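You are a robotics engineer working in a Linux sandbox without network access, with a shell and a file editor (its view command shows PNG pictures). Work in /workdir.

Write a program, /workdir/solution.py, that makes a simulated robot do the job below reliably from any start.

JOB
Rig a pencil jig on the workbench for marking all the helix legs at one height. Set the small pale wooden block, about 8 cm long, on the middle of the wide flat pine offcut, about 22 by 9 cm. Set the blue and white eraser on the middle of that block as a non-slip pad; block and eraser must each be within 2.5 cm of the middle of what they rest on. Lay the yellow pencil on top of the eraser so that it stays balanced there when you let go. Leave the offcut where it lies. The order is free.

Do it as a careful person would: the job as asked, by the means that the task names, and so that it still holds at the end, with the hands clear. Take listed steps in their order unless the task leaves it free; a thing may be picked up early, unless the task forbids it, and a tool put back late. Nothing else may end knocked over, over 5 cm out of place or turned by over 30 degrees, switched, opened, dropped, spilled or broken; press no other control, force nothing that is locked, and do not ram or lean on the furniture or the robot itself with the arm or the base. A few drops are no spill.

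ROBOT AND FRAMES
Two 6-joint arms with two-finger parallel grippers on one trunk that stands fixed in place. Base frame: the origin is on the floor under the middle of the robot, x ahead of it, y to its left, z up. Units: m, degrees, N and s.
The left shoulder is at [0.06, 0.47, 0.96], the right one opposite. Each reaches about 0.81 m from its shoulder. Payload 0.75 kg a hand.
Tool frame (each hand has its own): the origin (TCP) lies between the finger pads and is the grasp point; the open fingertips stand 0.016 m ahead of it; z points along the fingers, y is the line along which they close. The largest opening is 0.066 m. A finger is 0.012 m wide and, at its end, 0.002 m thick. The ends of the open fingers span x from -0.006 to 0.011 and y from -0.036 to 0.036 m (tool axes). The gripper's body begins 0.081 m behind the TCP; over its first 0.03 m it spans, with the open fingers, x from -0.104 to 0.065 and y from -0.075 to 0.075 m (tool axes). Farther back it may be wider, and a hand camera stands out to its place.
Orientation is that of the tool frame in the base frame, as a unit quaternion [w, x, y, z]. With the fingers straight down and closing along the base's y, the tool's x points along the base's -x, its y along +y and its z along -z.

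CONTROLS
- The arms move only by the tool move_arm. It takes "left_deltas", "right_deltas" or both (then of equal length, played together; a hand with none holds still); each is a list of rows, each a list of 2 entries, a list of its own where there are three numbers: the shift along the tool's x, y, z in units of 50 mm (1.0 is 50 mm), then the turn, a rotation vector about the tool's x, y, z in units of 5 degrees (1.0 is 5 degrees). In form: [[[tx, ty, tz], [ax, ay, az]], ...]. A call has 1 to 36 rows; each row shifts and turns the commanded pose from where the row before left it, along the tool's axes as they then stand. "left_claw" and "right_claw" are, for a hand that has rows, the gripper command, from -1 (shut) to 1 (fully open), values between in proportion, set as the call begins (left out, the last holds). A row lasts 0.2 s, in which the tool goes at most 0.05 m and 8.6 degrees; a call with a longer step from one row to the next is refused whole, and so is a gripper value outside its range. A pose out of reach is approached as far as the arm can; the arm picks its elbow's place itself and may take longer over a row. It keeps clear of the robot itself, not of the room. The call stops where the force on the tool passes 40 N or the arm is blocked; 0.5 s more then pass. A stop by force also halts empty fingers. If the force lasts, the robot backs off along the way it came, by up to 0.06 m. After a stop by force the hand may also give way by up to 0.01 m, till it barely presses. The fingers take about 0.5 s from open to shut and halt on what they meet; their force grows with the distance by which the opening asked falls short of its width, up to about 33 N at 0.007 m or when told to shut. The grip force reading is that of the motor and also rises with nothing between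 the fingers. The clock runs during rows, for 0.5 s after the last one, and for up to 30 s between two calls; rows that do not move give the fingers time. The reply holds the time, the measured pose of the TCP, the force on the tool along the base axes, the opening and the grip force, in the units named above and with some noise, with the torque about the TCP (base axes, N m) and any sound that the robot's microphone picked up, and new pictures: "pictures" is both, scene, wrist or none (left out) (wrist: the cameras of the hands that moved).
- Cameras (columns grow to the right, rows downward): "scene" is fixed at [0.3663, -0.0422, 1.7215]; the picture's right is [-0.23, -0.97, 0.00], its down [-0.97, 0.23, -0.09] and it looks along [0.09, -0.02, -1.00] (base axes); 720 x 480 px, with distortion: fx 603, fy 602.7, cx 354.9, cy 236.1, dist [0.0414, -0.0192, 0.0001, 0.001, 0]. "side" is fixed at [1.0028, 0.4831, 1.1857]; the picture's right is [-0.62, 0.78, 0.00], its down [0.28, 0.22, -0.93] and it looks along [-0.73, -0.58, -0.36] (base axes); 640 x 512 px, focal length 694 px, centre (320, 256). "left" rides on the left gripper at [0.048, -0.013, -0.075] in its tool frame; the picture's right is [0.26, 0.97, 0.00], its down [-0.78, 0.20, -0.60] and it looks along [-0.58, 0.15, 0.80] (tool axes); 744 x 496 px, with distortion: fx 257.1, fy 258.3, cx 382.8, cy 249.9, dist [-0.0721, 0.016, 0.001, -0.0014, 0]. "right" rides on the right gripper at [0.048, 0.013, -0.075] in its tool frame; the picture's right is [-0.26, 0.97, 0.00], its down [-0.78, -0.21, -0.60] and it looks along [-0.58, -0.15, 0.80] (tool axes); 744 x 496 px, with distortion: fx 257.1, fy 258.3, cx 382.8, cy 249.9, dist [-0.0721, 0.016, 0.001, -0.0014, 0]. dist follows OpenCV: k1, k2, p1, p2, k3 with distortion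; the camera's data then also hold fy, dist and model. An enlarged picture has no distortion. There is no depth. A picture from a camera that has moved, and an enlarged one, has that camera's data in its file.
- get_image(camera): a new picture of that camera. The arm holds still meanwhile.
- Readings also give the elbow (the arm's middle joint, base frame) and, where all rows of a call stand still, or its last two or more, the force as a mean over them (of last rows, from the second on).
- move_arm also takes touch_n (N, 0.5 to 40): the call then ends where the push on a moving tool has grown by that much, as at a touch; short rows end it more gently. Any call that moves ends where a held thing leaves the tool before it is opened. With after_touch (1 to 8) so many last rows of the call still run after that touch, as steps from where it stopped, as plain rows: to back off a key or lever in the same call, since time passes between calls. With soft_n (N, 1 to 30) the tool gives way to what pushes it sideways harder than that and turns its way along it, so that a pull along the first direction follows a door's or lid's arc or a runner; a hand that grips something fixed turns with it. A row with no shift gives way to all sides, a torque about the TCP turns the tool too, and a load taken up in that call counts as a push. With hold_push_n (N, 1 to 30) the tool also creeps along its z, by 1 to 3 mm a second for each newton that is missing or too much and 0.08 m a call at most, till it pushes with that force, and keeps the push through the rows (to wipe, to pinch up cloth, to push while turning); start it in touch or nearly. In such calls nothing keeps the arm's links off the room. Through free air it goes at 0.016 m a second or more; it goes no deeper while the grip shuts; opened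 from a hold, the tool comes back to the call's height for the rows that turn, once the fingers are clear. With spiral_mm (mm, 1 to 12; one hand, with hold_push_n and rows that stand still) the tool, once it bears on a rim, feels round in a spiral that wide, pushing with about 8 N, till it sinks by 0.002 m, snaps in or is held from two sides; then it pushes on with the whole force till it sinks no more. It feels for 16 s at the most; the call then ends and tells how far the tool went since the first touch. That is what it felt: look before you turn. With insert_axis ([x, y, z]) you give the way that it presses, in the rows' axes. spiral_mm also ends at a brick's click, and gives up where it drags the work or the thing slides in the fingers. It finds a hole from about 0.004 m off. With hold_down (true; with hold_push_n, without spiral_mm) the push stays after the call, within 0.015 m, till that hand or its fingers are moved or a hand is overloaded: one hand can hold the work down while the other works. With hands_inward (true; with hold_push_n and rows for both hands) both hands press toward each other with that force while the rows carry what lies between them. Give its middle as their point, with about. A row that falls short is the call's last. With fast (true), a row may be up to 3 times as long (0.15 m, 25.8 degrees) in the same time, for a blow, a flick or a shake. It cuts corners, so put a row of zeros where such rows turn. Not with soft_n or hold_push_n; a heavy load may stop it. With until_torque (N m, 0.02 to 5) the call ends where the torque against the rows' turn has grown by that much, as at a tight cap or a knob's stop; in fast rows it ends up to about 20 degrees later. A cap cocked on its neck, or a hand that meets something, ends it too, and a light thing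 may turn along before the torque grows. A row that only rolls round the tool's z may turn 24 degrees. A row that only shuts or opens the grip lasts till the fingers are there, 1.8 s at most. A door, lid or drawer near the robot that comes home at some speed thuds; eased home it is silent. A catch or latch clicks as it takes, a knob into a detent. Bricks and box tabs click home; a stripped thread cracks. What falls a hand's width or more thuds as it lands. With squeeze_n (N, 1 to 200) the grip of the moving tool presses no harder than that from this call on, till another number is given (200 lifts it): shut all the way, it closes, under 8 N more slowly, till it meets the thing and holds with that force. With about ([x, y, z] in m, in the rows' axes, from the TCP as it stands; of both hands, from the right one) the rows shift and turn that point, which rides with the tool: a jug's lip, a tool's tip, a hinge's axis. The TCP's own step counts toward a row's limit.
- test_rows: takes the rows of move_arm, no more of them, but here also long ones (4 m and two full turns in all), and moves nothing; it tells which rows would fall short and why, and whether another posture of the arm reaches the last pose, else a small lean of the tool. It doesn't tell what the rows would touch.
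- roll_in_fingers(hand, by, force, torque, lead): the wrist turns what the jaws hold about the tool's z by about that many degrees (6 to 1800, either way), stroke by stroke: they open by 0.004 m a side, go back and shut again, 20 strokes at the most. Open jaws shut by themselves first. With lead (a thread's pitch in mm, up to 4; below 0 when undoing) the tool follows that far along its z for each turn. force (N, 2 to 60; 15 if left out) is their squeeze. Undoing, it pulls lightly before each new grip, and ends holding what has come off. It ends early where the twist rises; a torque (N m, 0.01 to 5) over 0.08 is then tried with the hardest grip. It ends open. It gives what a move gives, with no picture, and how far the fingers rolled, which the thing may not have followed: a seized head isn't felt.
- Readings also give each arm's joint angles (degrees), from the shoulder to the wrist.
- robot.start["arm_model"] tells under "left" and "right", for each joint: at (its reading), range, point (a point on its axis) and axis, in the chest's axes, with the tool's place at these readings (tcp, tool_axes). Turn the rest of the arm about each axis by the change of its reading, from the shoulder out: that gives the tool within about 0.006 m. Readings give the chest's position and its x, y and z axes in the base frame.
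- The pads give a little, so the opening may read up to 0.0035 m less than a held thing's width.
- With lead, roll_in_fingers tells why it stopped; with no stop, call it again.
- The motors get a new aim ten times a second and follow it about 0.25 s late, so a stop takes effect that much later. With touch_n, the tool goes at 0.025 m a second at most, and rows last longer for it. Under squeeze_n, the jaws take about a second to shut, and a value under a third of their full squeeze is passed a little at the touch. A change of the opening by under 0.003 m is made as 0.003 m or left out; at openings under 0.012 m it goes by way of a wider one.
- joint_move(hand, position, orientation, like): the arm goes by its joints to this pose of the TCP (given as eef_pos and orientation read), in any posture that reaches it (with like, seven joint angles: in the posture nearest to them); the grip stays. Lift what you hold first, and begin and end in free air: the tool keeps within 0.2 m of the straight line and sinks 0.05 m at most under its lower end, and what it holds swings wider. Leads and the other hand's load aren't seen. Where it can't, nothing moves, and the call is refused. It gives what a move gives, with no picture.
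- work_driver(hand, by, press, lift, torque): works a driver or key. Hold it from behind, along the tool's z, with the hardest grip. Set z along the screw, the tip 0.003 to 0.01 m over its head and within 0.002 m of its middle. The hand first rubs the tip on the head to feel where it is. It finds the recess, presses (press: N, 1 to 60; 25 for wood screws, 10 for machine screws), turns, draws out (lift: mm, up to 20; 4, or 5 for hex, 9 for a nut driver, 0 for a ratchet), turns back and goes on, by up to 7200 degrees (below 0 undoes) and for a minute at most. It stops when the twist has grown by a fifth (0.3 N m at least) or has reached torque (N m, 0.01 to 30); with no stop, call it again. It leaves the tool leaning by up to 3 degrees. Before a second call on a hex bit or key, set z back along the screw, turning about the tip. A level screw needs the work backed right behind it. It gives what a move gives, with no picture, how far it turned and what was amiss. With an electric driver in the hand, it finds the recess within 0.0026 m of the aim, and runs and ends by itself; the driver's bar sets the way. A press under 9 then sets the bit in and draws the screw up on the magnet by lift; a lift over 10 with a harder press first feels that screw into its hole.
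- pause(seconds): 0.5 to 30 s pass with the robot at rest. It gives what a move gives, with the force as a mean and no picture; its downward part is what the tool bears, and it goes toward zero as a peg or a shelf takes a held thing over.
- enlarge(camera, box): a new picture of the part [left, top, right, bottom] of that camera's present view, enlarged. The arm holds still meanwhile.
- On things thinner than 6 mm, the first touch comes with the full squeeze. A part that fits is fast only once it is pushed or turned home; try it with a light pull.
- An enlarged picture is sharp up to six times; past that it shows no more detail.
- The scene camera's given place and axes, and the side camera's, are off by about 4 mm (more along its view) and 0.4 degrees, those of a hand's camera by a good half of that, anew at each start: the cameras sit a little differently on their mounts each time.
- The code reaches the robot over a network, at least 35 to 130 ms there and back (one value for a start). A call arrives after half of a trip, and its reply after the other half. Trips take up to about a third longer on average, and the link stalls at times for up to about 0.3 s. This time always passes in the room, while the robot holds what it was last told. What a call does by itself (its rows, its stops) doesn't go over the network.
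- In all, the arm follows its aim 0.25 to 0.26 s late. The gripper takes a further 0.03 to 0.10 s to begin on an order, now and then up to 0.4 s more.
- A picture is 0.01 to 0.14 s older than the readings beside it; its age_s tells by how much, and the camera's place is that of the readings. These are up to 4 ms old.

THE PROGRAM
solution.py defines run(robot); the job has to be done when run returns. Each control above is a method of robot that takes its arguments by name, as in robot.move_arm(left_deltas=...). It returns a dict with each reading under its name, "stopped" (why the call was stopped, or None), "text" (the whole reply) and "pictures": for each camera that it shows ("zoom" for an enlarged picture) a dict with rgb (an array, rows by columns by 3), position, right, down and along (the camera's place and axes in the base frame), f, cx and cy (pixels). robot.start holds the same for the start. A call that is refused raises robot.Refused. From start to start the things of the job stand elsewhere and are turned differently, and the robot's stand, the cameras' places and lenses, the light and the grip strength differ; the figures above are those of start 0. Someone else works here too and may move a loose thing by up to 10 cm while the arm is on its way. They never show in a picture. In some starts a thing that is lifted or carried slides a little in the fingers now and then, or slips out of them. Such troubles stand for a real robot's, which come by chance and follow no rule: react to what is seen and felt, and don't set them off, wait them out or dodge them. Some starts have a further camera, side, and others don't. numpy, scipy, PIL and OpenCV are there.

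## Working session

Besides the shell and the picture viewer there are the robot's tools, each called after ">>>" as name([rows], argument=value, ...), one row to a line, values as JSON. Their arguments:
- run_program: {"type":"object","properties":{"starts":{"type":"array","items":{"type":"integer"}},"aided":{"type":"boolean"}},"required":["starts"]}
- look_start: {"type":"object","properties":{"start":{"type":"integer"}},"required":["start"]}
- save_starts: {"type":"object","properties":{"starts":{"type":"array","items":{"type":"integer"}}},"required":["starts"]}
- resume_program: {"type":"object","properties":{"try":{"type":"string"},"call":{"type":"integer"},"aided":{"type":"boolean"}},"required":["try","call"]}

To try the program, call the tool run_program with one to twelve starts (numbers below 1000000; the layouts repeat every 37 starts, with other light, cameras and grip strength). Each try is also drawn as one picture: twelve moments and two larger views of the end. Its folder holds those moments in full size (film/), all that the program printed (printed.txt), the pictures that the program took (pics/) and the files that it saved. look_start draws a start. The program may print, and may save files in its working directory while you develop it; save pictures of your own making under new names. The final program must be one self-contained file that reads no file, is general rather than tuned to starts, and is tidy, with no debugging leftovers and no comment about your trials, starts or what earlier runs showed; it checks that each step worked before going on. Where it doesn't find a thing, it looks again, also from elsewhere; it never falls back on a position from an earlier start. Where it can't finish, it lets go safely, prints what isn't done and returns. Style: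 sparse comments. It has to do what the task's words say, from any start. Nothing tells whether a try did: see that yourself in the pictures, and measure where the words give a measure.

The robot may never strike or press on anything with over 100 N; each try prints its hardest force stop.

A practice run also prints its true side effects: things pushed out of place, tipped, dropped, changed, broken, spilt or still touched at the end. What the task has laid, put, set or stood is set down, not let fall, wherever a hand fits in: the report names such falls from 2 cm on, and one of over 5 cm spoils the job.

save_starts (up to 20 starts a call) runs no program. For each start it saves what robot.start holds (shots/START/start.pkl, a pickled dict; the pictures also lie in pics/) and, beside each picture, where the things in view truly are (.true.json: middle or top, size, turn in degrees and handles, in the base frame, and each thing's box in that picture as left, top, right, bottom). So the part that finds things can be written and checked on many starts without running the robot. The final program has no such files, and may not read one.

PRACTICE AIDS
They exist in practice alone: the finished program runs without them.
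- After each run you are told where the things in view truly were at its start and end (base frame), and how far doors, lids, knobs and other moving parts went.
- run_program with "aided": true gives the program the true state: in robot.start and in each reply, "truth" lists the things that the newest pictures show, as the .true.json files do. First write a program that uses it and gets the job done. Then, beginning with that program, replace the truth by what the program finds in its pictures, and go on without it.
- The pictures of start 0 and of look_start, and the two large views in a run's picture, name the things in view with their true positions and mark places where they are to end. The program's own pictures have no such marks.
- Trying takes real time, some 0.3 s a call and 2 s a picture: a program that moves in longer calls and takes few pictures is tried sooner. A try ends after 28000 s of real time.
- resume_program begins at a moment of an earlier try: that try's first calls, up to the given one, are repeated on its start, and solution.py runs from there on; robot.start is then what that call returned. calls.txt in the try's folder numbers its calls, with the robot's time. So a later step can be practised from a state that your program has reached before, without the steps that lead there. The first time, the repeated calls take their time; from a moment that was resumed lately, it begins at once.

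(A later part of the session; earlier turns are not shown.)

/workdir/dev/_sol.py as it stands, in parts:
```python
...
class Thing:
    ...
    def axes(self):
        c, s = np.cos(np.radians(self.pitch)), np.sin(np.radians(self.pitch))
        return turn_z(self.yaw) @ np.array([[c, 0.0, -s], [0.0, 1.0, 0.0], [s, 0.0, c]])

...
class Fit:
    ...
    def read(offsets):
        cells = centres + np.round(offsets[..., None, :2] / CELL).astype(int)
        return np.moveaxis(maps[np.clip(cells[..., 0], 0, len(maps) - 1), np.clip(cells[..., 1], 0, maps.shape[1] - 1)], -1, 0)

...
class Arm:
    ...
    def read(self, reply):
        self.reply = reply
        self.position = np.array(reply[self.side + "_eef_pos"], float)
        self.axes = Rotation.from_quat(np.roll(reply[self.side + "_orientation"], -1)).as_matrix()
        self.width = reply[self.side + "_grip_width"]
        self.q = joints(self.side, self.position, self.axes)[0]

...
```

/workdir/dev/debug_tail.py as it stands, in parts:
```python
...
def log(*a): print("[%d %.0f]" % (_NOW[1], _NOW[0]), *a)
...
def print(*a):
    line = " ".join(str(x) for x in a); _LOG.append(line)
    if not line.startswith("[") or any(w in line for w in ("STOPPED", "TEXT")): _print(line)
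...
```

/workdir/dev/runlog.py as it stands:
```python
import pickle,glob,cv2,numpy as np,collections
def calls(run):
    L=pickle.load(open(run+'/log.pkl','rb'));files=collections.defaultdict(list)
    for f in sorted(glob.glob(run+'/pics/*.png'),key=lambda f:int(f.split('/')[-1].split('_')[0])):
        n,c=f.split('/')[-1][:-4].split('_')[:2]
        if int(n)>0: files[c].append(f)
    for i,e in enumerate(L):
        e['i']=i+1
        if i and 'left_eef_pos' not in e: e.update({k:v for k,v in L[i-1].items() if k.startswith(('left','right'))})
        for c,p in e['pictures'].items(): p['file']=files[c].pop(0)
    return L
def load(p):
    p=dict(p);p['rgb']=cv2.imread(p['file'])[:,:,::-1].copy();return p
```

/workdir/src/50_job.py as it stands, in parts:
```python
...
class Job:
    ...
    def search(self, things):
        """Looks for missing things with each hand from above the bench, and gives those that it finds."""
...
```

View /workdir/runs/010_start23/film.png

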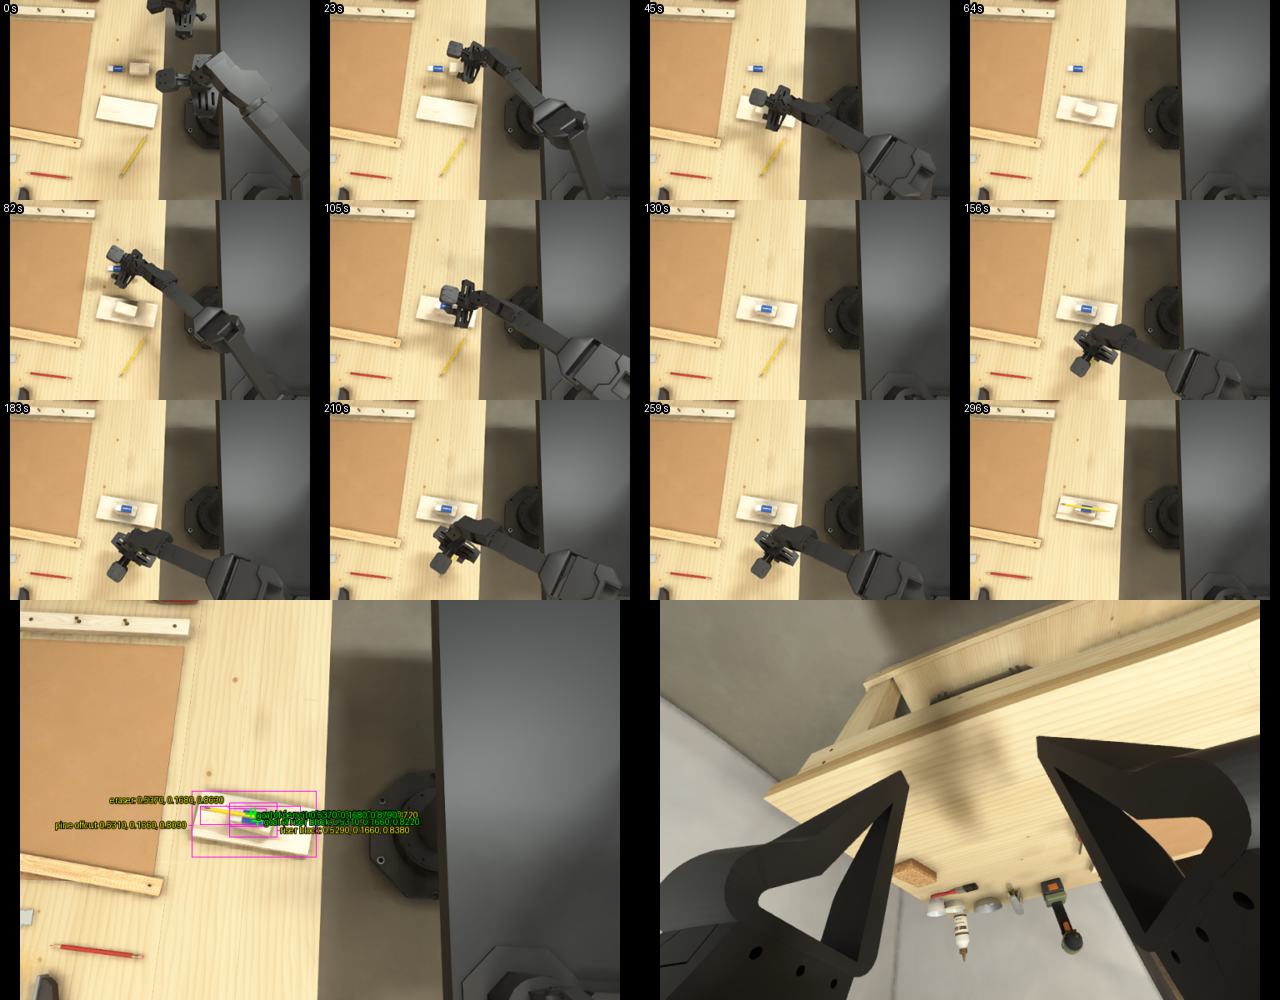

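```bash
cd /workdir/dev; cat > gripforce.py <<'EOF'
from runlog import *
import sys,re
for d in sorted(sum([glob.glob('/workdir/runs/'+a) for a in sys.argv[1:]],[])):
    L=calls(d);txt=open(d+'/log.txt').read().split('\n')
    plans=[(int(re.match(r'\[(\d+)',l).group(1)),l) for l in txt if ' PLAN ' in l]
    for j,e in enumerate(L):
        if 'squeeze_n' in e['kw']:
            pl=[l for i,l in plans if i<=e['i']][-1]
            if 'pencil' not in pl: continue
            s='left' if 'left_claw' in e['kw'] else 'right';b=L[j-1];b0=L[j-5]
            m=re.search(r'skew (\S+) tilt (\S+)',pl)
            print(d[-11:],e['i'],s,'skew',m.group(1),'tilt',m.group(2),'free',b0[s+'_wrist_force'],'touch',b[s+'_wrist_force'],'shut',e[s+'_wrist_force'],'dpos',((np.array(e[s+'_eef_pos'])-b[s+'_eef_pos'])*1000).round(1),'w',e[s+'_grip_width'],e[s+'_grasp_force'],'STOP' if e['stopped'] else '')
EOF
python gripforce.py '008_*' '009_*' '010_*'; python - <<'EOF'
from runlog import *
L=calls('/workdir/runs/010_start23')
print(L[140])
EOF
grep -n "^141\|^ *141" ../runs/010_start23/calls.txt
```

```text
008_start14 121 left skew 0 tilt 19 free [1.9, -0.6, 5.2] touch [0.2, -2.5, 15.9] shut [-2.9, -0.8, 7.5] dpos [ 0.  -4.4  0. ] w 0.0064 24.1 
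008_start14 171 right skew -7 tilt 46 free [-4.7, -7.3, 5.1] touch [-11.9, -16.3, 10.6] shut [-5.1, -7.3, 6.4] dpos [-0.5  2.8  0. ] w 0.0064 24.5 
008_start15 164 left skew 0 tilt 22 free [3.2, -1.3, 6.7] touch [-0.1, -0.8, 18.3] shut [2.5, -2.1, 13.1] dpos [ 2.1 -1.4  0.4] w 0.0067 18.4 
008_start16 125 right skew 28 tilt 43 free [3.5, 6.3, 4.7] touch [-8.8, -13.7, 10.4] shut [-5.2, -7.3, 10.2] dpos [0.8 1.8 1.8] w 0.0081 20.9 
008_start16 146 right skew 21 tilt 43 free [4.7, 8.1, 4.6] touch [-3.9, -3.4, 7.6] shut [-9.6, -17.7, 7.0] dpos [ 1.7 -0.5  0.9] w 0.0086 18.5 
008_start16 167 right skew 21 tilt 37 free [-4.7, -9.9, 3.9] touch [-11.2, -17.0, 11.9] shut [2.6, 3.8, 9.9] dpos [3.5 1.1 0.9] w 0.0083 21.4 
008_start16 188 right skew 14 tilt 37 free [4.8, 5.2, 4.8] touch [-1.5, -2.3, 9.0] shut [-11.0, -20.2, 6.4] dpos [ 2.6  0.  -0.1] w 0.0081 22.3 
008_start18 124 left skew -0 tilt 19 free [2.5, -1.2, 5.9] touch [-3.0, 1.7, 15.1] shut [-7.8, 9.7, 9.6] dpos [ 2.7  3.3 -0.7] w 0.0066 25.3 
008_start18 171 right skew 7 tilt 43 free [6.1, 7.3, 4.8] touch [-5.3, -9.7, 8.0] shut [-16.2, -25.2, 7.1] dpos [ 1.4 -0.3 -0.9] w 0.0066 26.2 
008_start19 120 right skew -28 tilt 43 free [4.9, 5.7, 4.5] touch [-18.1, -23.9, 7.7] shut [0.7, 1.8, 0.6] dpos [0.3 4.3 5.7] w 0.0 3.4 STOP
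008_start19 143 right skew -21 tilt 46 free [-5.2, -5.6, 5.3] touch [-13.1, -14.3, 5.9] shut [-1.3, -0.1, 5.7] dpos [0.5 2.1 0.9] w 0.0061 19.7 
008_start20 186 left skew -0 tilt 25 free [2.4, -2.7, 6.0] touch [0.0, 0.8, 14.5] shut [-1.9, -2.0, 9.2] dpos [ 0.4 -3.6  0.1] w 0.0067 23.4 
008_start20 241 left skew 0 tilt 25 free [4.8, -1.6, 6.3] touch [-2.8, 2.2, 14.6] shut [0.9, -2.3, 11.1] dpos [-0.2 -5.4 -0.3] w 0.0067 24.4 
008_start20 398 left skew 0 tilt 37 free [1.1, -1.3, 4.5] touch [-1.8, 0.0, 7.9] shut [-1.1, 1.4, 7.2] dpos [ 1.7  0.4 -0.1] w 0.0212 17.5 
008_start21 125 left skew 21 tilt 46 free [-7.1, 1.9, 5.2] touch [-26.0, 5.6, 8.8] shut [-2.2, 2.1, 7.6] dpos [2.5 0.7 1.2] w 0.0077 25.5 
008_start22 189 left skew 0 tilt 43 free [-8.0, 3.9, 4.1] touch [-4.5, 2.1, 5.0] shut [1.4, -3.0, 5.5] dpos [ 1.5 -0.9 -0.2] w 0.0067 26.3 
008_start22 237 left skew 0 tilt 43 free [3.8, -4.1, 5.6] touch [-2.8, 1.1, 9.0] shut [-10.1, 6.6, 8.1] dpos [ 0.3 -2.2 -0.2] w 0.0067 28.6 
/008_start6 191 left skew 0 tilt 19 free [2.8, -0.9, 7.2] touch [-0.7, -1.1, 19.5] shut [-2.0, -1.4, 11.4] dpos [ 1.2 -4.2 -0.2] w 0.0067 25.6 
/008_start7 214 left skew 0 tilt 19 free [3.7, -1.5, 5.6] touch [-0.9, -1.4, 17.4] shut [-5.2, 4.8, 12.5] dpos [ 2.1  6.4 -0.4] w 0.0067 19.8 
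009_start13 104 left skew 0 tilt 37 free [1.2, -1.7, 5.2] touch [-6.2, 1.8, 11.4] shut [-7.0, 4.7, 9.2] dpos [ 1.1  3.2 -1.8] w 0.0065 27.3 
009_start14 117 left skew 0 tilt 19 free [1.6, -1.2, 5.4] touch [-0.2, -1.6, 18.2] shut [-3.9, -0.6, 9.5] dpos [ 0.  -5.  -0.1] w 0.0064 28.7 
009_start14 169 right skew 0 tilt 46 free [-10.6, -13.7, 5.4] touch [-14.7, -18.2, 8.1] shut [-11.9, -15.2, 6.4] dpos [2.1 0.5 0.1] w 0.0064 25.1 
009_start16 128 left skew 0 tilt 19 free [3.3, -3.1, 5.6] touch [-1.1, -0.1, 13.4] shut [-6.2, 3.6, 9.4] dpos [ 0.6 -2.   0.1] w 0.0068 21.9 
009_start16 176 right skew 0 tilt 37 free [4.0, 4.1, 5.5] touch [-5.4, -7.8, 9.8] shut [-0.1, -3.7, 8.0] dpos [ 3.8 -0.6 -0.5] w 0.0068 23.9 
009_start17 172 left skew 0 tilt 34 free [4.6, -0.2, 4.8] touch [2.0, 0.9, 11.4] shut [2.6, 1.9, 6.6] dpos [ 2.2  3.1 -0.8] w 0.006 20.1 
009_start20 182 left skew -0 tilt 25 free [4.3, -1.1, 6.7] touch [-6.2, 3.9, 14.2] shut [-3.7, -1.7, 10.5] dpos [-0.7 -4.4 -0.2] w 0.0067 24.4 
009_start24 127 left skew -0 tilt 28 free [0.2, -1.0, 4.3] touch [-8.2, 3.3, 11.7] shut [-10.0, 2.3, 9.0] dpos [-0.9 -3.2 -0.5] w 0.0067 24.5 
009_start25 128 left skew -7 tilt 31 free [-5.5, 3.6, 4.8] touch [2.9, -2.1, 10.6] shut [5.5, -5.5, 11.0] dpos [ 1.5 -1.   0.1] w 0.0065 26.1 
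009_start26 165 left skew 0 tilt 40 free [-0.9, 0.4, 6.0] touch [-13.1, 6.4, 12.3] shut [-10.0, 8.0, 7.0] dpos [ 1.9  0.4 -0.2] w 0.0065 28.8 
009_start27 135 left skew 0 tilt 19 free [1.7, -3.1, 5.2] touch [0.2, -3.2, 14.3] shut [-7.3, 5.4, 8.2] dpos [ 1.1 -1.5 -0.4] w 0.0066 24.9 
009_start27 181 right skew 0 tilt 40 free [3.5, 2.9, 5.7] touch [-17.1, -23.3, 10.3] shut [-9.5, -11.8, 7.7] dpos [-3.5  4.  -0.3] w 0.0069 18.3 
009_start28 182 left skew 0 tilt 25 free [3.0, -2.2, 5.1] touch [2.2, -2.7, 11.0] shut [-2.6, -0.4, 8.0] dpos [ 2.1 -2.1 -0.1] w 0.0068 24.0 
009_start29 119 left skew 0 tilt 46 free [-18.7, 16.1, 5.2] touch [-0.8, 0.1, 4.8] shut [-8.2, 7.3, 0.4] dpos [1.9 0.5 1. ] w 0.0 0.0 STOP
009_start29 143 left skew -7 tilt 46 free [-15.1, 11.3, 4.9] touch [-12.6, 8.0, 9.0] shut [-18.6, 14.6, 7.5] dpos [ 0.9  0.2 -1.1] w 0.0064 29.3 
010_start23 141 left skew 0 tilt 19 free [3.3, -2.2, 5.7] touch [-3.3, -0.7, 14.5] shut [-3.9, 2.8, -0.7] dpos [-1.2  0.9  0.1] w 0.0108 0.7 STOP
010_start23 167 left skew 0 tilt 13 free [1.2, 0.2, 5.6] touch [2.8, -3.3, 16.2] shut [-3.9, 1.3, -1.0] dpos [-1.   0.6  0.2] w 0.0145 0.0 STOP
010_start23 193 left skew 0 tilt 25 free [3.2, -2.9, 6.0] touch [-7.8, 0.6, 14.7] shut [-2.7, 2.0, -0.6] dpos [-1.   0.9  0.1] w 0.0121 0.1 STOP
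010_start23 220 left skew 0 tilt 19 free [3.0, -2.5, 5.0] touch [-1.6, -1.7, 17.3] shut [-9.1, 2.0, 14.9] dpos [ 0.1  1.1 -0.1] w 0.0067 21.9 
010_start30 137 left skew 0 tilt 22 free [3.5, -1.4, 6.3] touch [3.5, 0.1, 16.1] shut [-0.5, -1.8, 10.3] dpos [-1.5 -4.1 -0.2] w 0.0067 22.7 
010_start31 127 left skew 0 tilt 25 free [2.8, -0.7, 5.8] touch [-0.9, 2.8, 16.8] shut [-4.2, 2.7, 15.0] dpos [ 0.5 -0.6  0.1] w 0.0067 25.1 
010_start32 218 left skew -7 tilt 37 free [-1.2, 0.7, 3.2] touch [-7.1, 3.4, 13.2] shut [-5.0, -0.9, 9.1] dpos [-0.2 -2.8 -0.2] w 0.0068 19.8 
010_start33 113 left skew -0 tilt 28 free [0.3, -1.2, 7.0] touch [-3.1, 0.7, 9.6] shut [2.0, -1.3, 9.4] dpos [ 1.8  0.8 -0.1] w 0.0 8.0 
010_start33 200 left skew -0 tilt 28 free [1.2, -1.6, 6.3] touch [-1.7, -1.4, 11.4] shut [-0.6, -1.2, 9.8] dpos [ 0.1 -2.5 -0.2] w 0.0066 27.8 
010_start34 176 left skew 0 tilt 19 free [-0.1, -0.1, 6.1] touch [-1.9, -1.9, 15.3] shut [-1.9, 0.3, 9.2] dpos [ 3.1 -1.5 -0.2] w 0.0065 25.7 
010_start34 231 left skew -14 tilt 25 free [1.6, -2.1, 6.1] touch [-5.8, 2.5, 11.3] shut [-2.2, -1.0, 10.1] dpos [ 0.8 -1.9 -0.1] w 0.006 20.3 
010_start35 160 left skew -0 tilt 31 free [2.6, -2.2, 5.9] touch [-4.3, 0.4, 12.1] shut [-2.3, -1.7, 8.5] dpos [ 0.2 -4.3 -0.6] w 0.0068 22.8 
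010_start35 185 left skew 0 tilt 37 free [2.9, -0.9, 3.8] touch [-2.7, 1.6, 10.4] shut [1.3, -1.5, 8.8] dpos [-0.6 -2.1 -0.7] w 0.0068 21.6 
010_start36 193 left skew 0 tilt 16 free [1.8, -1.4, 5.3] touch [2.2, -3.6, 14.9] shut [-10.8, 2.8, 13.4] dpos [-1.5  1.3 -0.1] w 0.0068 18.1 
010_start36 221 left skew 0 tilt 34 free [5.9, -3.2, 3.9] touch [-0.8, -1.2, 4.6] shut [2.2, -1.8, 3.3] dpos [-1.1 -1.  -2.2] w 0.006 20.0 
010_start36 275 left skew 0 tilt 22 free [0.0, 0.8, 5.4] touch [-9.8, 11.7, 11.3] shut [1.4, 1.6, 8.6] dpos [ 4.1  1.1 -0.8] w 0.0068 20.5 
{'stopped': 'stopped in row 1 (left hand): the force on the tool passed its limit at 40 N (the readings are from after the stop); the commanded pose is now the measured one', 'time': 155.6, 'left_eef_pos': [0.4956, 0.3267, 0.8184], 'left_orientation': [0.145, -0.478, 0.862, 0.082], 'left_wrist_force': [-3.9, 2.8, -0.7], 'left_mean force': [-3.12, -0.2, 14.52], 'left_ft_torque': [-0.17, -0.23, -0.08], 'left_grip_width': 0.0108, 'left_grasp_force': 0.7, 'left_joint angles': [26.4, 31.3, 0.0, 95.1, -23.8, 54.2, 98.6], 'left_elbow': [0.245, 0.378, 1.185], 'right_eef_pos': [0.3307, -0.5206, 0.9969], 'right_orientation': [0.091, 0.002, 0.996, 0.011], 'right_wrist_force': [0.1, 0.2, 0.5], 'right_mean force': [-0.05, 0.21, 0.27], 'right_ft_torque': [-0.02, 0.02, 0.0], 'right_grip_width': 0.066, 'right_grasp_force': 0.1, 'right_joint angles': [-13.1, -20.8, 0.0, 123.9, 3.8, 67.1, -14.1], 'right_elbow': [0.01, -0.458, 1.262], "left joints allow a turn about the tool's z of": [270.0, -70.0], 'chest position': [0.0, 0.0, 0.96], 'chest axes': [[1.0, 0.0, 0.0], [0.0, 1.0, 0.0], [0.0, 0.0, 1.0]], 'stops so far': '1, the hardest at 40 N', 'stopped in row 1 (left hand)': 'the force on the tool passed its limit at 40 N (the readings are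 from after the stop); the commanded pose is now the measured one', 'truth': [{'name': 'riser block', 'centre': [0.529, 0.167, 0.838], 'size': [0.076, 0.038, 0.038], 'yaw': -13.0, 'tilt': 0, 'foot_top_z': [0.819, 0.857]}, {'name': 'pine offcut', 'centre': [0.531, 0.166, 0.809], 'size': [0.22, 0.089, 0.019], 'yaw': 173.0, 'tilt': 0, 'foot_top_z': [0.8, 0.819]}, {'name': 'eraser', 'centre': [0.537, 0.168, 0.863], 'size': [0.062, 0.022, 0.012], 'yaw': -6.0, 'tilt': 0, 'foot_top_z': [0.857, 0.869]}, {'name': 'pencil', 'centre': [0.495, 0.326, 0.803], 'size': [0.18, 0.008, 0.007], 'yaw': -120.0, 'tilt': 0, 'foot_top_z': [0.8, 0.807]}, {'name': 'pencil', 'centre': [0.79, 0.405, 0.803], 'size': [0.165, 0.008, 0.007], 'yaw': -5.0, 'tilt': 0, 'foot_top_z': [0.8, 0.807]}, {'name': 'tape measure', 'centre': [0.74, 0.62, 0.833], 'size': [0.072, 0.032, 0.067], 'yaw': 70.0, 'tilt': 1, 'foot_top_z': [0.8, 0.867]}, {'name': 'spare bar clamp', 'centre': [0.999, 0.488, 0.815], 'size': [0.334, 0.086, 0.03], 'yaw': 0.0, 'tilt': 1, 'foot_top_z': [0.799, 0.831]}, {'name': 'short compass strip', 'centre': [0.938, 0.258, 0.807], 'size': [0.5, 0.031, 0.008], 'yaw': -8.0, 'tilt': 0, 'foot_top_z': [0.803, 0.811]}], 'pictures': {}, 'call': 'move_arm', 'kw': {'left_deltas': [[[0.0, 0.0, 0.0], [0.0, 0.0, 0.0]], [[0.0, 0.0, 0.0], [0.0, 0.0, 0.0]], [[0.0, 0.0, 0.0], [0.0, 0.0, 0.0]], [[0.0, 0.0, 0.0], [0.0, 0.0, 0.0]], [[0.0, 0.0, 0.0], [0.0, 0.0, 0.0]]], 'left_claw': -1.0, 'squeeze_n': 20.0}, 'i': 141}
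141:141 155.6 s move_arm
```

```bash
cd /workdir/dev; cat > easestat.py <<'EOF'
import glob,re,sys,numpy as np
R=[]
for d in sorted(sum([glob.glob('/workdir/runs/'+a) for a in sys.argv[1:]],[])):
    T=open(d+'/log.txt').read().split('\n');plan=''
    for j,l in enumerate(T):
        if ' PLAN ' in l: plan=l.split('PLAN')[1][:50]
        if ' contact ' in l and j+1<len(T) and ' ease ' in T[j+1]:
            E=[]
            k=j+1
            while ' ease ' in T[k]: E.append(T[k]);k+=1
            if 'grip' not in T[k]: continue
            f=lambda l:float(re.findall(r'(-?[\d.]+)\]$',l)[0])
            print(d[-11:],plan,'touch',f(T[j-1]),'|',' '.join('%s(%s)'%(round(float(e.split('ease')[1].split()[0])+2,1),f(e)) for e in E))
EOF
python easestat.py '009_*' '010_*'; grep -E "PLAN|Trouble" ../runs/010_start23/log.txt ../runs/010_start33/log.txt ../runs/010_start35/log.txt ../runs/010_start36/log.txt| cut -c1-200
```

```text
009_start13  eraser right heading -0 skew 0 tilt 46 0.056 -> [ touch 7.0 | -0.2(-2.5) 0.3(-2.8) 0.7(-3.7) 1.9(-4.5)
009_start14  eraser right heading 7 skew 6 tilt 46 0.056 -> [0 touch 6.2 | 0.3(-2.3) 0.3(-3.9) 0.0(-4.5) 0.3(-5.0) 0.3(-5.6) 1.1(-5.4) 1.3(-7.5) 1.4(-7.6) 0.8(-7.9) 1.6(-9.9) 2.8(-9.2)
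009_start16  eraser right heading 0 skew 0 tilt 19 0.056 -> [  touch 16.8 | 0.0(1.3) 0.1(-2.2) 0.2(-4.5) 1.0(-3.4) 1.1(-4.4) 1.2(-7.2) 1.2(-7.0) 1.0(-7.8) 1.4(-6.0) 2.2(-8.1)
009_start17  eraser right heading 24 skew 24 tilt 52 0.056 ->  touch 7.7 | 3.0(-1.3)
009_start17  eraser left heading -79 skew 12 tilt 37 0.056 ->  touch 9.9 | 0.0(-3.3) 0.4(-2.0) 0.8(-3.6) 1.0(-3.7) 1.2(-5.1) 0.8(-6.1) 0.9(-5.7) 1.0(-7.8) 1.0(-7.9) 3.2(-6.7)
009_start20  eraser right heading 1 skew 0 tilt 25 0.056 -> [0 touch 11.0 | 0.0(-0.3) 0.2(-3.7) 0.3(-4.8) 0.8(-4.1) 1.0(-4.4) 1.0(-5.8) 1.8(-5.4)
009_start20  eraser left heading -94 skew 0 tilt 28 0.056 -> [ touch 12.6 | 0.0(-1.1) -0.1(-1.2) -0.1(-3.4) 0.0(-4.2) 0.6(-4.3) 0.7(-5.7) 0.7(-4.2) 0.7(-6.2) 0.8(-6.4) 1.2(-6.5) 1.5(-6.8) 1.7(-7.3)
009_start23  eraser left heading -23 skew -24 tilt 46 0.056 -> touch 9.8 | 1.0(-1.3) 1.1(-3.0) 1.4(-2.4) 1.7(-3.6)
009_start24  eraser right heading -6 skew -6 tilt 40 0.056 ->  touch 11.5 | 0.5(-5.3) 0.8(-7.6) 1.1(-6.7) 1.9(-8.5)
009_start25  eraser right heading 1 skew 0 tilt 37 0.056 -> [0 touch 14.5 | 0.0(-1.6) 0.1(-3.3) 0.1(-6.1) 0.0(-4.4) 0.3(-6.4) 0.3(-8.4) 1.0(-7.0) 1.9(-8.7)
009_start26  eraser right heading 7 skew 6 tilt 40 0.056 -> [  touch 8.1 | 0.2(-2.3) 1.5(-1.5) 1.7(-3.4)
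009_start26  eraser left heading -57 skew 0 tilt 46 0.056 -> [ touch 4.6 | 0.2(-4.7) 0.5(-5.3) 0.2(-4.7) 1.2(-5.6) 2.3(-5.3)
009_start27  eraser right heading -1 skew 0 tilt 31 0.056 -> [ touch 13.7 | 0.1(-1.4) 1.0(-2.2) 1.0(-5.2) 0.9(-4.3) 0.3(-5.6) 0.3(-6.6) 0.2(-8.5) 0.5(-6.6) 0.7(-8.9) 1.7(-9.3)
009_start28  eraser right heading 7 skew 6 tilt 40 0.056 -> [0 touch 9.6 | -0.2(-2.0) -0.1(-4.5) -0.1(-6.2) 0.1(-4.7) 0.3(-6.9) 0.1(-5.6) 0.4(-6.8) 0.3(-7.2) 0.8(-6.4) 1.2(-7.4) 1.7(-7.2)
009_start28  eraser left heading -77 skew 12 tilt 25 0.056 ->  touch 12.5 | -0.1(-2.0) -0.2(1.7) -0.1(-1.9) -0.1(-4.4) 0.9(-4.8) 1.7(-5.6)
009_start29  eraser right heading 12 skew 12 tilt 46 0.056 ->  touch 5.1 | -0.3(-5.4) -0.4(-5.0) -0.7(-5.9) -0.1(-6.2) 0.1(-6.6) -0.1(-8.3) -0.3(-4.8) 0.5(-6.8) 1.7(-7.6)
010_start23  block left heading -10 skew -10 tilt 34 0.066 ->  touch 5.6 | -2.0(-2.9) -1.8(-3.3) -1.7(-4.2) -1.3(-5.0) -1.2(-4.0) -0.5(-6.0) -0.3(-6.8) -0.2(-6.4) 0.1(-6.5) 0.2(-8.2) 3.3(-6.8)
010_start23  eraser left heading -23 skew -24 tilt 46 0.056 -> touch 9.2 | 0.0(-1.9) 0.0(-4.1) 0.0(-4.0) 0.0(-5.2) 0.1(-5.7) 0.4(-4.6) 0.6(-5.5) 0.5(-6.5) 0.5(-7.3) 0.9(-8.0) 0.8(-8.2) 1.2(-9.1) 3.8(-8.6)
010_start30  eraser left heading -17 skew -18 tilt 43 0.056 -> touch 10.5 | 1.6(-3.5) 2.1(-1.6)
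010_start31  eraser left heading -23 skew -24 tilt 46 0.056 -> touch 8.7 | 0.4(-2.3) 0.6(-2.7) 0.5(-4.2) 0.1(-5.7) 0.2(-7.7) 0.1(-6.7) 0.2(-7.5) 0.2(-8.8) 0.3(-8.6) 1.0(-7.8) 1.5(-8.3) 2.0(-8.1)
010_start32  eraser right heading -1 skew -0 tilt 25 0.056 ->  touch 18.4 | 0.0(1.5) 0.0(-0.2) 0.0(-2.9) 0.1(-4.7) 0.1(-6.5) 0.4(-4.3) 0.5(-5.7) 0.6(-7.5) 0.7(-7.3) 1.2(-9.5) 1.3(-9.2) 1.7(-11.1)
010_start32  eraser right heading 55 skew 0 tilt 31 0.056 -> [ touch 12.6 | -0.1(0.0) 0.4(-2.0) 0.4(-3.2) 0.4(-5.1) 0.4(-5.9) 0.3(-5.1) 0.6(-5.9) 1.2(-6.2) 1.3(-7.3) 1.4(-8.5) 1.7(-9.0)
010_start33  eraser left heading -18 skew -18 tilt 49 0.056 -> touch 8.2 | 1.8(-1.7)
010_start33  eraser left heading 39 skew 0 tilt 25 0.056 -> [0 touch 11.7 | -0.5(-2.5) -0.1(-1.6) 0.3(-2.7) 0.5(-4.5) 0.8(-3.6) -0.3(-3.2) -0.2(-5.7) 0.0(-6.2) 0.0(-6.5) 0.5(-6.9) 2.2(-8.6)
010_start34  eraser right heading 1 skew 0 tilt 25 0.056 -> [0 touch 10.1 | -0.3(-1.8) -0.2(-3.3) -0.1(-4.5) 0.0(-3.7) 0.1(-4.7) 0.3(-6.1) 0.7(-6.9) 1.2(-6.2) 1.8(-7.4)
010_start34  eraser left heading -92 skew 0 tilt 28 0.056 -> [ touch 9.8 | 0.4(-2.7) 0.6(-3.0) 1.6(-3.0) 1.9(-3.9)
010_start35  eraser right heading 6 skew 6 tilt 46 0.056 -> [0 touch 7.7 | 0.2(-3.1) 0.0(-4.1) 0.8(-3.2) 2.7(-5.1)
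010_start35  eraser right heading 69 skew 24 tilt 43 0.042 ->  touch 10.7 | 0.6(-2.9) 0.8(-4.1) 0.8(-5.2) 1.1(-5.3) 0.9(-6.0) 1.1(-7.1) 1.0(-8.1) 2.0(-6.5)
010_start36  eraser right heading 1 skew 0 tilt 31 0.056 -> [0 touch 13.6 | 0.1(-0.6) 0.2(-2.7) 0.1(-1.8) 0.2(-6.2) 0.1(-5.3) 0.4(-4.3) 0.6(-6.3) 0.5(-6.8) 0.8(-6.6) 0.8(-6.8) 1.1(-7.5) 1.9(-6.7)
010_start36  eraser left heading -89 skew 0 tilt 22 0.056 -> [ touch 9.9 | -0.1(-2.4) -0.1(-3.6) 0.0(-4.3) 0.4(-5.1) 0.7(-3.9) 0.8(-5.3) -0.3(-5.6) -0.2(-7.6) 1.0(-6.3) 1.4(-7.6) 5.4(-5.6)
../runs/010_start23/log.txt:[3 7] PLAN block left heading -10 skew -10 tilt 34 0.066 -> [0.5384 0.1692 0.819 ] -15.0 True cross -7
../runs/010_start23/log.txt:[56 64] PLAN eraser left heading -23 skew -24 tilt 46 0.056 -> [0.5357 0.17   0.857 ] -7.5 True cross 6
../runs/010_start23/log.txt:[119 130] PLAN pencil left heading 60 skew 0 tilt 19 0.036 -> [0.5432 0.171  0.869 ] -7.5 True cross -1
../runs/010_start23/log.txt:Trouble: the fingers didn't shut on the pencil.
../runs/010_start23/log.txt:[146 165] PLAN pencil left heading 60 skew 0 tilt 13 0.036 -> [0.5433 0.171  0.869 ] -7.5 True cross -2
../runs/010_start23/log.txt:Trouble: the fingers didn't shut on the pencil.
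../runs/010_start23/log.txt:[172 198] PLAN pencil left heading 59 skew 0 tilt 25 0.036 -> [0.5433 0.171  0.869 ] -7.5 True cross -2
../runs/010_start23/log.txt:Trouble: the fingers didn't shut on the pencil.
../runs/010_start23/log.txt:[198 233] PLAN pencil left heading 59 skew 0 tilt 19 0.036 -> [0.5433 0.171  0.869 ] -7.5 True cross -2
../runs/010_start33/log.txt:[3 7] PLAN block left heading -0 skew 0 tilt 25 0.066 -> [0.5918 0.1417 0.819 ] -22.5 True cross -32
../runs/010_start33/log.txt:[52 64] PLAN eraser right heading 13 skew 12 tilt 43 0.056 -> [ 0.47 -0.02  0.8 ] 105.0 False cross -51
../runs/010_start33/log.txt:Trouble: the eraser isn't where it should be.
../runs/010_start33/log.txt:[61 83] PLAN eraser left heading -18 skew -18 tilt 49 0.056 -> [0.5913 0.1429 0.857 ] -7.5 True cross 16
../runs/010_start33/log.txt:Trouble: forced drop of the eraser.
../runs/010_start33/log.txt:[95 130] PLAN pencil left heading -6 skew -0 tilt 28 0.036 -> [0.49 0.   0.8 ] -60.0 False cross -70
../runs/010_start33/log.txt:Trouble: the fingers didn't shut on the pencil.
../runs/010_start33/log.txt:[118 163] PLAN eraser left heading 39 skew 0 tilt 25 0.056 -> [0.591  0.1424 0.857 ] -30.0 True cross -6
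../runs/010_start33/log.txt:[181 232] PLAN pencil left heading -8 skew -0 tilt 28 0.022 -> [0.5928 0.143  0.869 ] -30.0 True cross 1
../runs/010_start35/log.txt:[3 7] PLAN block right heading -0 skew 0 tilt 43 0.066 -> [0.5095 0.0634 0.819 ] 67.5 True cross 10
../runs/010_start35/log.txt:[40 60] PLAN eraser right heading 6 skew 6 tilt 46 0.056 -> [0.5095 0.0608 0.857 ] 67.5 True cross 3
../runs/010_start35/log.txt:Trouble: forced drop of the eraser.
../runs/010_start35/log.txt:[68 101] PLAN drag eraser Grasp(side='right', heading=np.float64(45.0), tilt=np.float64(37.0), depth=np.float64(0.012), opening=0.0) [-0.0154 -0.058   0.    ]
../runs/010_start35/log.txt:[89 135] PLAN eraser right heading 69 skew 24 tilt 43 0.042 -> [0.5095 0.0608 0.857 ] 67.5 True cross 3
../runs/010_start35/log.txt:[142 199] PLAN pencil left heading -4 skew -0 tilt 31 0.036 -> [0.5141 0.0664 0.869 ] -97.5 True cross 17
../runs/010_start35/log.txt:Trouble: forced drop of the pencil.
../runs/010_start35/log.txt:[167 238] PLAN pencil left heading -58 skew 0 tilt 37 0.036 -> [0.5141 0.0664 0.869 ] -97.5 True cross 17
../runs/010_start36/log.txt:[3 8] PLAN block left heading -10 skew -10 tilt 43 0.066 -> [0.5322 0.171  0.819 ] 15.0 True cross 21
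../runs/010_start36/log.txt:[45 58] PLAN eraser right heading 1 skew 0 tilt 25 0.056 -> [0.45 0.   0.8 ] 90.0 False cross 69
../runs/010_start36/log.txt:Trouble: the eraser isn't where it should be.
../runs/010_start36/log.txt:[54 76] PLAN eraser right heading 1 skew 0 tilt 31 0.056 -> [0.45 0.02 0.8 ] 90.0 False cross 69
../runs/010_start36/log.txt:[113 147] PLAN eraser left heading -89 skew 0 tilt 22 0.056 -> [0.5357 0.1752 0.857 ] 15.0 True cross -6
../runs/010_start36/log.txt:[175 216] PLAN pencil left heading 67 skew 0 tilt 16 0.036 -> [0.5428 0.1806 0.869 ] 15.0 True cross -1
../runs/010_start36/log.txt:Trouble: forced drop of the pencil.
../runs/010_start36/log.txt:[206 262] PLAN pencil left heading 16 skew 0 tilt 34 0.036 -> [0.47 0.02 0.8 ] -60.0 False cross -54
../runs/010_start36/log.txt:[258 325] PLAN pencil left heading -57 skew 0 tilt 22 0.036 -> [0.5419 0.1812 0.869 ] 15.0 True cross -3
```

```bash
cd /workdir; grep -E "grip |contact" runs/010_start23/log.txt | cut -c1-150; cp solution.py dev/sol_010.py; cat > solution.py <<'EOF'
import numpy as np
from scipy.spatial.transform import Rotation
def run(robot):
    s=robot.start;axes=Rotation.from_quat(np.roll(s['left_orientation'],-1)).as_matrix()
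    Z=[[0,0,0],[0,0,0]]
    def show(t,r): print(t,r['left_eef_pos'],r['left_wrist_force'],r.get('left_mean force'),r['left_grip_width'],r['stopped'])
    show('start',s)
    show('up',robot.move_arm(left_deltas=[[(axes.T@[0,0,0.006]/0.05).tolist(),[0,0,0]],Z]))
    show('shut',robot.move_arm(left_deltas=[Z]*5,left_claw=-1,squeeze_n=20))
EOF
```

```text
[16 26]   contact 14.3
[28 36]   grip 0.0372 [ 1.  -1.3  8.7]
[39 48]   contact 7.7
[73 87]   contact -3.0
[87 98]   grip 0.0209 [-0.   0.4  1.4]
[102 114]   contact -0.2
[140 155]   contact -7.1
[141 156]   grip 0.0108 [-1.2 -0.8 -7.6]
[166 188]   contact -7.2
[167 189]   grip 0.0145 [-1.2  0.  -7.6]
[192 222]   contact -6.6
[193 223]   grip 0.0121 [-1.7 -1.  -7.1]
[219 257]   contact -7.3
[220 259]   grip 0.0067 [-1.   1.4 -7.8]
[238 278]   contact -4.1
```

>>> resume_program(try="010_start23", call=140, aided=true)

```text
start 23: the program ran to its end; ended at 157 s after 2 calls; force stops 0; side effects: pencil is still touched; picture: runs/011_start23/film.png
truly, at the start (base frame, m): riser block middle [0.494, -0.005, 0.819], turned 0.0 degrees; pine offcut middle [0.531, 0.166, 0.809], turned 173.0 degrees; eraser middle [0.592, -0.008, 0.806], turned 0.0 degrees; pencil middle [0.495, 0.326, 0.803], turned -120.0 degrees
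truly, at the end (base frame, m): riser block middle [0.529, 0.167, 0.838], turned -13.0 degrees; pine offcut middle [0.531, 0.166, 0.809], turned 173.0 degrees; eraser middle [0.537, 0.168, 0.863], turned -6.0 degrees; pencil middle [0.495, 0.326, 0.804], turned -120.0 degrees; pencil middle [0.79, 0.405, 0.803], turned -5.0 degrees; spare bar clamp middle [0.999, 0.488, 0.815], turned 0.0 degrees; short compass strip middle [0.938, 0.258, 0.807], turned -8.0 degrees
start [0.4969, 0.3255, 0.8182] [-2.9, -1.1, 15.6] None 0.0357 None
up [0.4966, 0.3256, 0.8183] [0.6, -1.8, 8.7] None 0.0353 None
shut [0.4955, 0.3267, 0.8183] [-1.3, 0.8, 7.1] [-0.68, 0.07, 7.61] 0.0067 None
```

>>> resume_program(try="010_start23", call=166, aided=true)

```text
start 23: the program ran to its end; ended at 191 s after 2 calls; force stops 1, the hardest at 40 N; side effects: pencil is still touched; picture: runs/012_start23/film.png
truly, at the start (base frame, m): riser block middle [0.494, -0.005, 0.819], turned 0.0 degrees; pine offcut middle [0.531, 0.166, 0.809], turned 173.0 degrees; eraser middle [0.592, -0.008, 0.806], turned 0.0 degrees; pencil middle [0.495, 0.326, 0.803], turned -120.0 degrees
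truly, at the end (base frame, m): riser block middle [0.529, 0.167, 0.838], turned -13.0 degrees; pine offcut middle [0.531, 0.166, 0.809], turned 173.0 degrees; eraser middle [0.537, 0.168, 0.863], turned -6.0 degrees; pencil middle [0.494, 0.327, 0.804], turned -120.0 degrees; pencil middle [0.79, 0.405, 0.803], turned -5.0 degrees; tape measure middle [0.74, 0.62, 0.833], turned 70.0 degrees; spare bar clamp middle [0.999, 0.488, 0.815], turned 0.0 degrees; short compass strip middle [0.938, 0.258, 0.807], turned -8.0 degrees
start [0.4968, 0.3276, 0.8177] [2.5, -2.8, 16.5] None 0.0369 None
up [0.4964, 0.3278, 0.8178] [-2.7, 0.7, 6.9] None 0.0359 None
shut [0.4951, 0.3281, 0.8178] [-2.0, 1.2, 6.1] [-1.84, 0.88, 6.55] 0.0067 None
```

>>> resume_program(try="010_start23", call=192, aided=true)

```text
start 23: the program ran to its end; ended at 225 s after 2 calls; force stops 1, the hardest at 40 N; side effects: pencil is still touched; picture: runs/013_start23/film.png
truly, at the start (base frame, m): riser block middle [0.494, -0.005, 0.819], turned 0.0 degrees; pine offcut middle [0.531, 0.166, 0.809], turned 173.0 degrees; eraser middle [0.592, -0.008, 0.806], turned 0.0 degrees; pencil middle [0.495, 0.326, 0.803], turned -120.0 degrees
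truly, at the end (base frame, m): riser block middle [0.529, 0.167, 0.838], turned -13.0 degrees; pine offcut middle [0.531, 0.166, 0.809], turned 173.0 degrees; eraser middle [0.537, 0.168, 0.863], turned -6.0 degrees; pencil middle [0.494, 0.328, 0.804], turned -120.0 degrees; pencil middle [0.79, 0.405, 0.803], turned -5.0 degrees; tape measure middle [0.74, 0.62, 0.833], turned 70.0 degrees; spare bar clamp middle [0.999, 0.488, 0.815], turned 0.0 degrees; short compass strip middle [0.938, 0.258, 0.807], turned -8.0 degrees
start [0.4944, 0.3254, 0.8186] [-7.1, 0.4, 14.6] None 0.0372 None
up [0.4939, 0.3256, 0.8186] [-4.4, -0.1, 5.6] None 0.0362 None
shut [0.4936, 0.3269, 0.8187] [2.8, -2.6, 5.9] [1.88, -2.33, 5.82] 0.0067 None
```

```bash
cd /workdir; sed -n '/^\[95 130\] SURVEY/,/^\[118 163\] SURVEY/p' runs/010_start33/log.txt | grep -v "try\|find\|guess" | cut -c1-220; echo; sed -n '/^\[68 101\] SURVEY/,/^\[89 135\] SURVEY/p' runs/010_start35/log.txt | grep -v "try\|find\|guess" | cut -c1-220
```

```text
[95 130] SURVEY offcut [0.592 0.142 0.81 ] 10 on bench [5, -2, 1] | block [0.591 0.142 0.838] -24 on offcut [4, -2, 0] | eraser [0.598 0.255 0.806] 206 on bench [6, -2, -4] | pencil [0.575 0.234 0.816] 174 on eraser [3, 
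[95 130]   cost 7.131863236447343
[95 130] PLAN pencil left heading -6 skew -0 tilt 28 0.036 -> [0.49 0.   0.8 ] -60.0 False cross -70
[97 138]   go left err [-1.2 -0.8  5.1] reach 0.479 lag [-0.07  0.65 -0.69  0.06  0.25 -0.25] sag [ 0.07 -0.76 -0.08 -0.56  0.05  0.68] [-13.7, 8.4, -1.0] 0.0363
[98 138] LOOK pencil rot [-3.6  2.2  2.6] t [-7.5 14.  -2.8] off 0.75 blo 0.55 era 0.53 pen 0.54 
[99 141]   go left err [ 0.8  0.8 -2. ] reach 0.472 lag [ 0.06  0.37  0.55  0.53 -0.48 -0.65] sag [ 0.08 -0.34 -0.29 -0.09  0.08 -0.13] [-1.4, -1.1, 5.1] 0.0363
[100 141] LOOK pencil rot [-3.7  1.9  3. ] t [-6.4 14.8 -2.7] off 0.70 blo 0.60 era 0.49 pen 0.50 
[101 143]   go left err [ 0.2  1.3 -1.1] reach 0.470 lag [-0.01  0.56  0.22  0.34 -0.02 -0.26] sag [-0.03 -0.58  0.15  0.38 -0.31 -0.53] [1.5, -2.6, 5.4] 0.0363
[102 143] LOOK pencil rot [-3.6  1.5  3.1] t [-5.3 15.4 -3.1] off 0.71 blo 0.58 era 0.49 pen 0.49 
[103 145]   go left err [-0.8  0.8 -0.8] reach 0.469 lag [ 0.1   0.49 -0.14  0.17 -0.59 -0.13] sag [-0.11 -0.57 -0.05  0.27 -0.03 -0.29] [-12.5, 6.5, 4.0] 0.0363
[104 145] LOOK pencil rot [-3.5  1.6  3.1] t [-4.5 15.1 -3. ] off 0.68 blo 0.58 era 0.50 pen 0.47 
[105 147]   lower [-0.1 -0.5 26.6] [ 0.1   0.51  0.27  0.   -0.26  0.11] [0.7, -1.3, 6.5]
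[106 148]   lower [-0.7 -0.2 23.9] [ 0.12  0.5   0.27 -0.07 -0.32  0.08] [-2.2, -0.1, 5.1]
[107 148]   lower [-0.4 -0.7 22.9] [ 0.11  0.61  0.29  0.13 -0.18 -0.07] [1.8, -1.5, 6.0]
[108 149]   lower [-0.3 -0.7 20. ] [ 0.14  0.45  0.45  0.08 -0.35 -0.02] [0.3, -1.2, 7.0]
[109 150]   lower [-0.4 -0.7 18.2] [ 0.15  0.5   0.43  0.06 -0.4   0.  ] [0.9, -0.8, 5.6]
[110 151]   lower [ 0.2 -0.6 17.5] [ 0.14  0.6   0.5   0.02 -0.49 -0.01] [0.1, -1.5, 7.8]
[111 151]   lower [ 0.8 -0.9 17.3] [ 0.18  0.76  0.51 -0.21 -0.49  0.07] [1.2, -1.6, 9.2]
[112 152]   lower [ 1.2 -1.  17.1] [ 0.19  0.93  0.55 -0.2  -0.61 -0.09] [-3.1, 0.7, 9.6]
[112 152]   contact -0.0
[113 155]   grip 0.0 [ 3.  -0.2 -1. ]
Trouble: the fingers didn't shut on the pencil.
[115 160]   go left err [ 0.7 -0.2 -0.7] reach 0.495 lag [-0.08 -1.78 -0.6  -0.13  0.22  0.12] sag [-0.06 -0.61 -0.04  0.12 -0.42 -0.12] [0.7, -0.6, -9.1] 0.036
[116 163]   go left err [-0.3 -0.7  3. ] reach 0.337 lag [-0.27 -0.74 -0.23  0.61  0.85 -0.35] sag [-0.07 -0.64 -0.2   0.02  0.05 -0.  ] [13.6, 2.2, 0.5] 0.036
[118 163] SURVEY offcut [0.592 0.142 0.81 ] 10 on bench  | block [0.591 0.142 0.838] -24 on offcut  | eraser [0.599 0.266 0.806] 219 on bench  | pencil [0.575 0.213 0.804] 172 on bench 

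[68 101] SURVEY offcut [0.51  0.063 0.81 ] 58 on bench [-4, -4, 1] | block [0.509 0.061 0.838] 64 on offcut [-4, -4, 0] | eraser [0.546 0.001 0.806] 45 on bench [-5, -4, 0] | pencil [0.569 0.292 0.804] 176 on bench [-2, 
[68 101]   cost inf
[68 101] PLAN drag eraser Grasp(side='right', heading=np.float64(45.0), tilt=np.float64(37.0), depth=np.float64(0.012), opening=0.0) [-0.0154 -0.058   0.    ]
[70 110]   go right err [ 0.3 -0.8  6.3] reach 0.551 lag [ 0.12  0.65 -0.74 -0.1   0.17 -0.17] sag [-0.23 -0.73 -0.13  0.35 -0.03 -0.66] [-18.2, -18.4, -3.0] 0.0
[71 110] LOOK eraser rot [-1.4 -2.4  2.8] t [ 6.2  6.  -0.9] off 0.70 blo 0.34 pen 0.66 era 0.57 
[72 113]   go right err [-0.7  0.5 -4.8] reach 0.572 lag [-0.25  0.57 -0.84 -0.23  0.44  0.24] sag [-0.04 -0.32 -0.34 -0.01 -0.   -0.29] [-22.8, -20.7, -1.2] 0.0
[73 113] LOOK eraser rot [-1.4 -2.5  2.9] t [ 6.4  5.9 -1. ] off 0.70 blo 0.61 pen 0.66 era 0.56 
[74 115]   go right err [ 1.  -0.3 -2.5] reach 0.568 lag [-0.08  0.18  0.79 -0.23 -0.54  0.28] sag [-0.09 -0.56 -0.44 -0.08  0.27  0.12] [6.3, 5.1, 5.7] 0.0
[75 115] LOOK eraser rot [-1.4 -2.3  2.8] t [ 6.5  5.7 -1.5] off 0.68 blo 0.62 pen 0.63 era 0.55 
[76 117]   go right err [-0.8 -0.2 -2.5] reach 0.567 lag [ 0.08  0.18  0.91 -0.33 -0.79  0.3 ] sag [-0.05 -0.91  0.39 -0.08 -0.37  0.16] [5.8, 4.5, 4.7] 0.0
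[77 117] LOOK eraser rot [-1.4 -2.   3. ] t [ 6.9  5.7 -1.8] off 0.57 blo 0.39 pen nan era 0.52 
[78 119]   lower [-0.7 -0.7 22.2] [ 0.05  0.08  1.06 -0.17 -0.94  0.1 ] [3.0, 2.0, 5.3]
[79 120]   lower [-0.9 -0.7 20.1] [ 0.05  0.05  1.14 -0.24 -1.13  0.13] [1.8, 1.0, 4.3]
[80 120]   lower [-0.6 -0.5 19.4] [ 0.05  0.12  1.22 -0.18 -1.2   0.08] [4.2, 3.1, 4.9]
[81 121]   lower [-0.4 -0.1 17.9] [ 0.05  0.22  1.04 -0.26 -0.88  0.17] [5.0, 4.7, 5.7]
[82 122]   lower [-0.1  0.3 17.8] [ 0.02  0.31  1.18 -0.1  -1.02 -0.08] [2.5, 1.7, 6.1]
[83 123]   lower [-0.   0.3 17.7] [ 0.02  0.54  1.07 -0.07 -1.02 -0.07] [-3.2, -4.5, 9.0]
[84 124]   lower [ 0.4  1.  17.6] [-0.04  0.68  1.06  0.2  -0.89 -0.31] [-1.2, -2.9, 7.7]
[84 124]   contact -0.2
[85 129]   dragged [1.3 4.9 0.2] [15.8, 14.8, -2.2]
[86 131]   go right err [ 1.3 -2.7  0.4] reach 0.535 lag [-0.16 -2.03 -0.4  -0.72 -0.04  0.37] sag [-0.06 -1.05  0.51 -0.18 -0.62  0.18] [-2.7, -1.8, -9.2] 0.0
[87 135]   go right err [-3.4  0.7  2.5] reach 0.337 lag [ 0.58 -0.41 -0.72 -1.51  0.73  0.85] sag [ 0.   -0.88 -0.   -0.57 -0.21  0.25] [13.0, -1.3, 3.3] 0.0
[89 135] SURVEY offcut [0.51  0.063 0.81 ] 58 on bench [-4, -4, 1] | block [0.509 0.061 0.838] 64 on offcut [-4, -4, 0] | eraser [ 0.539 -0.039  0.806] 45 on bench [-6, -3, 0] | pencil [0.569 0.292 0.804] 176 on bench [-
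```

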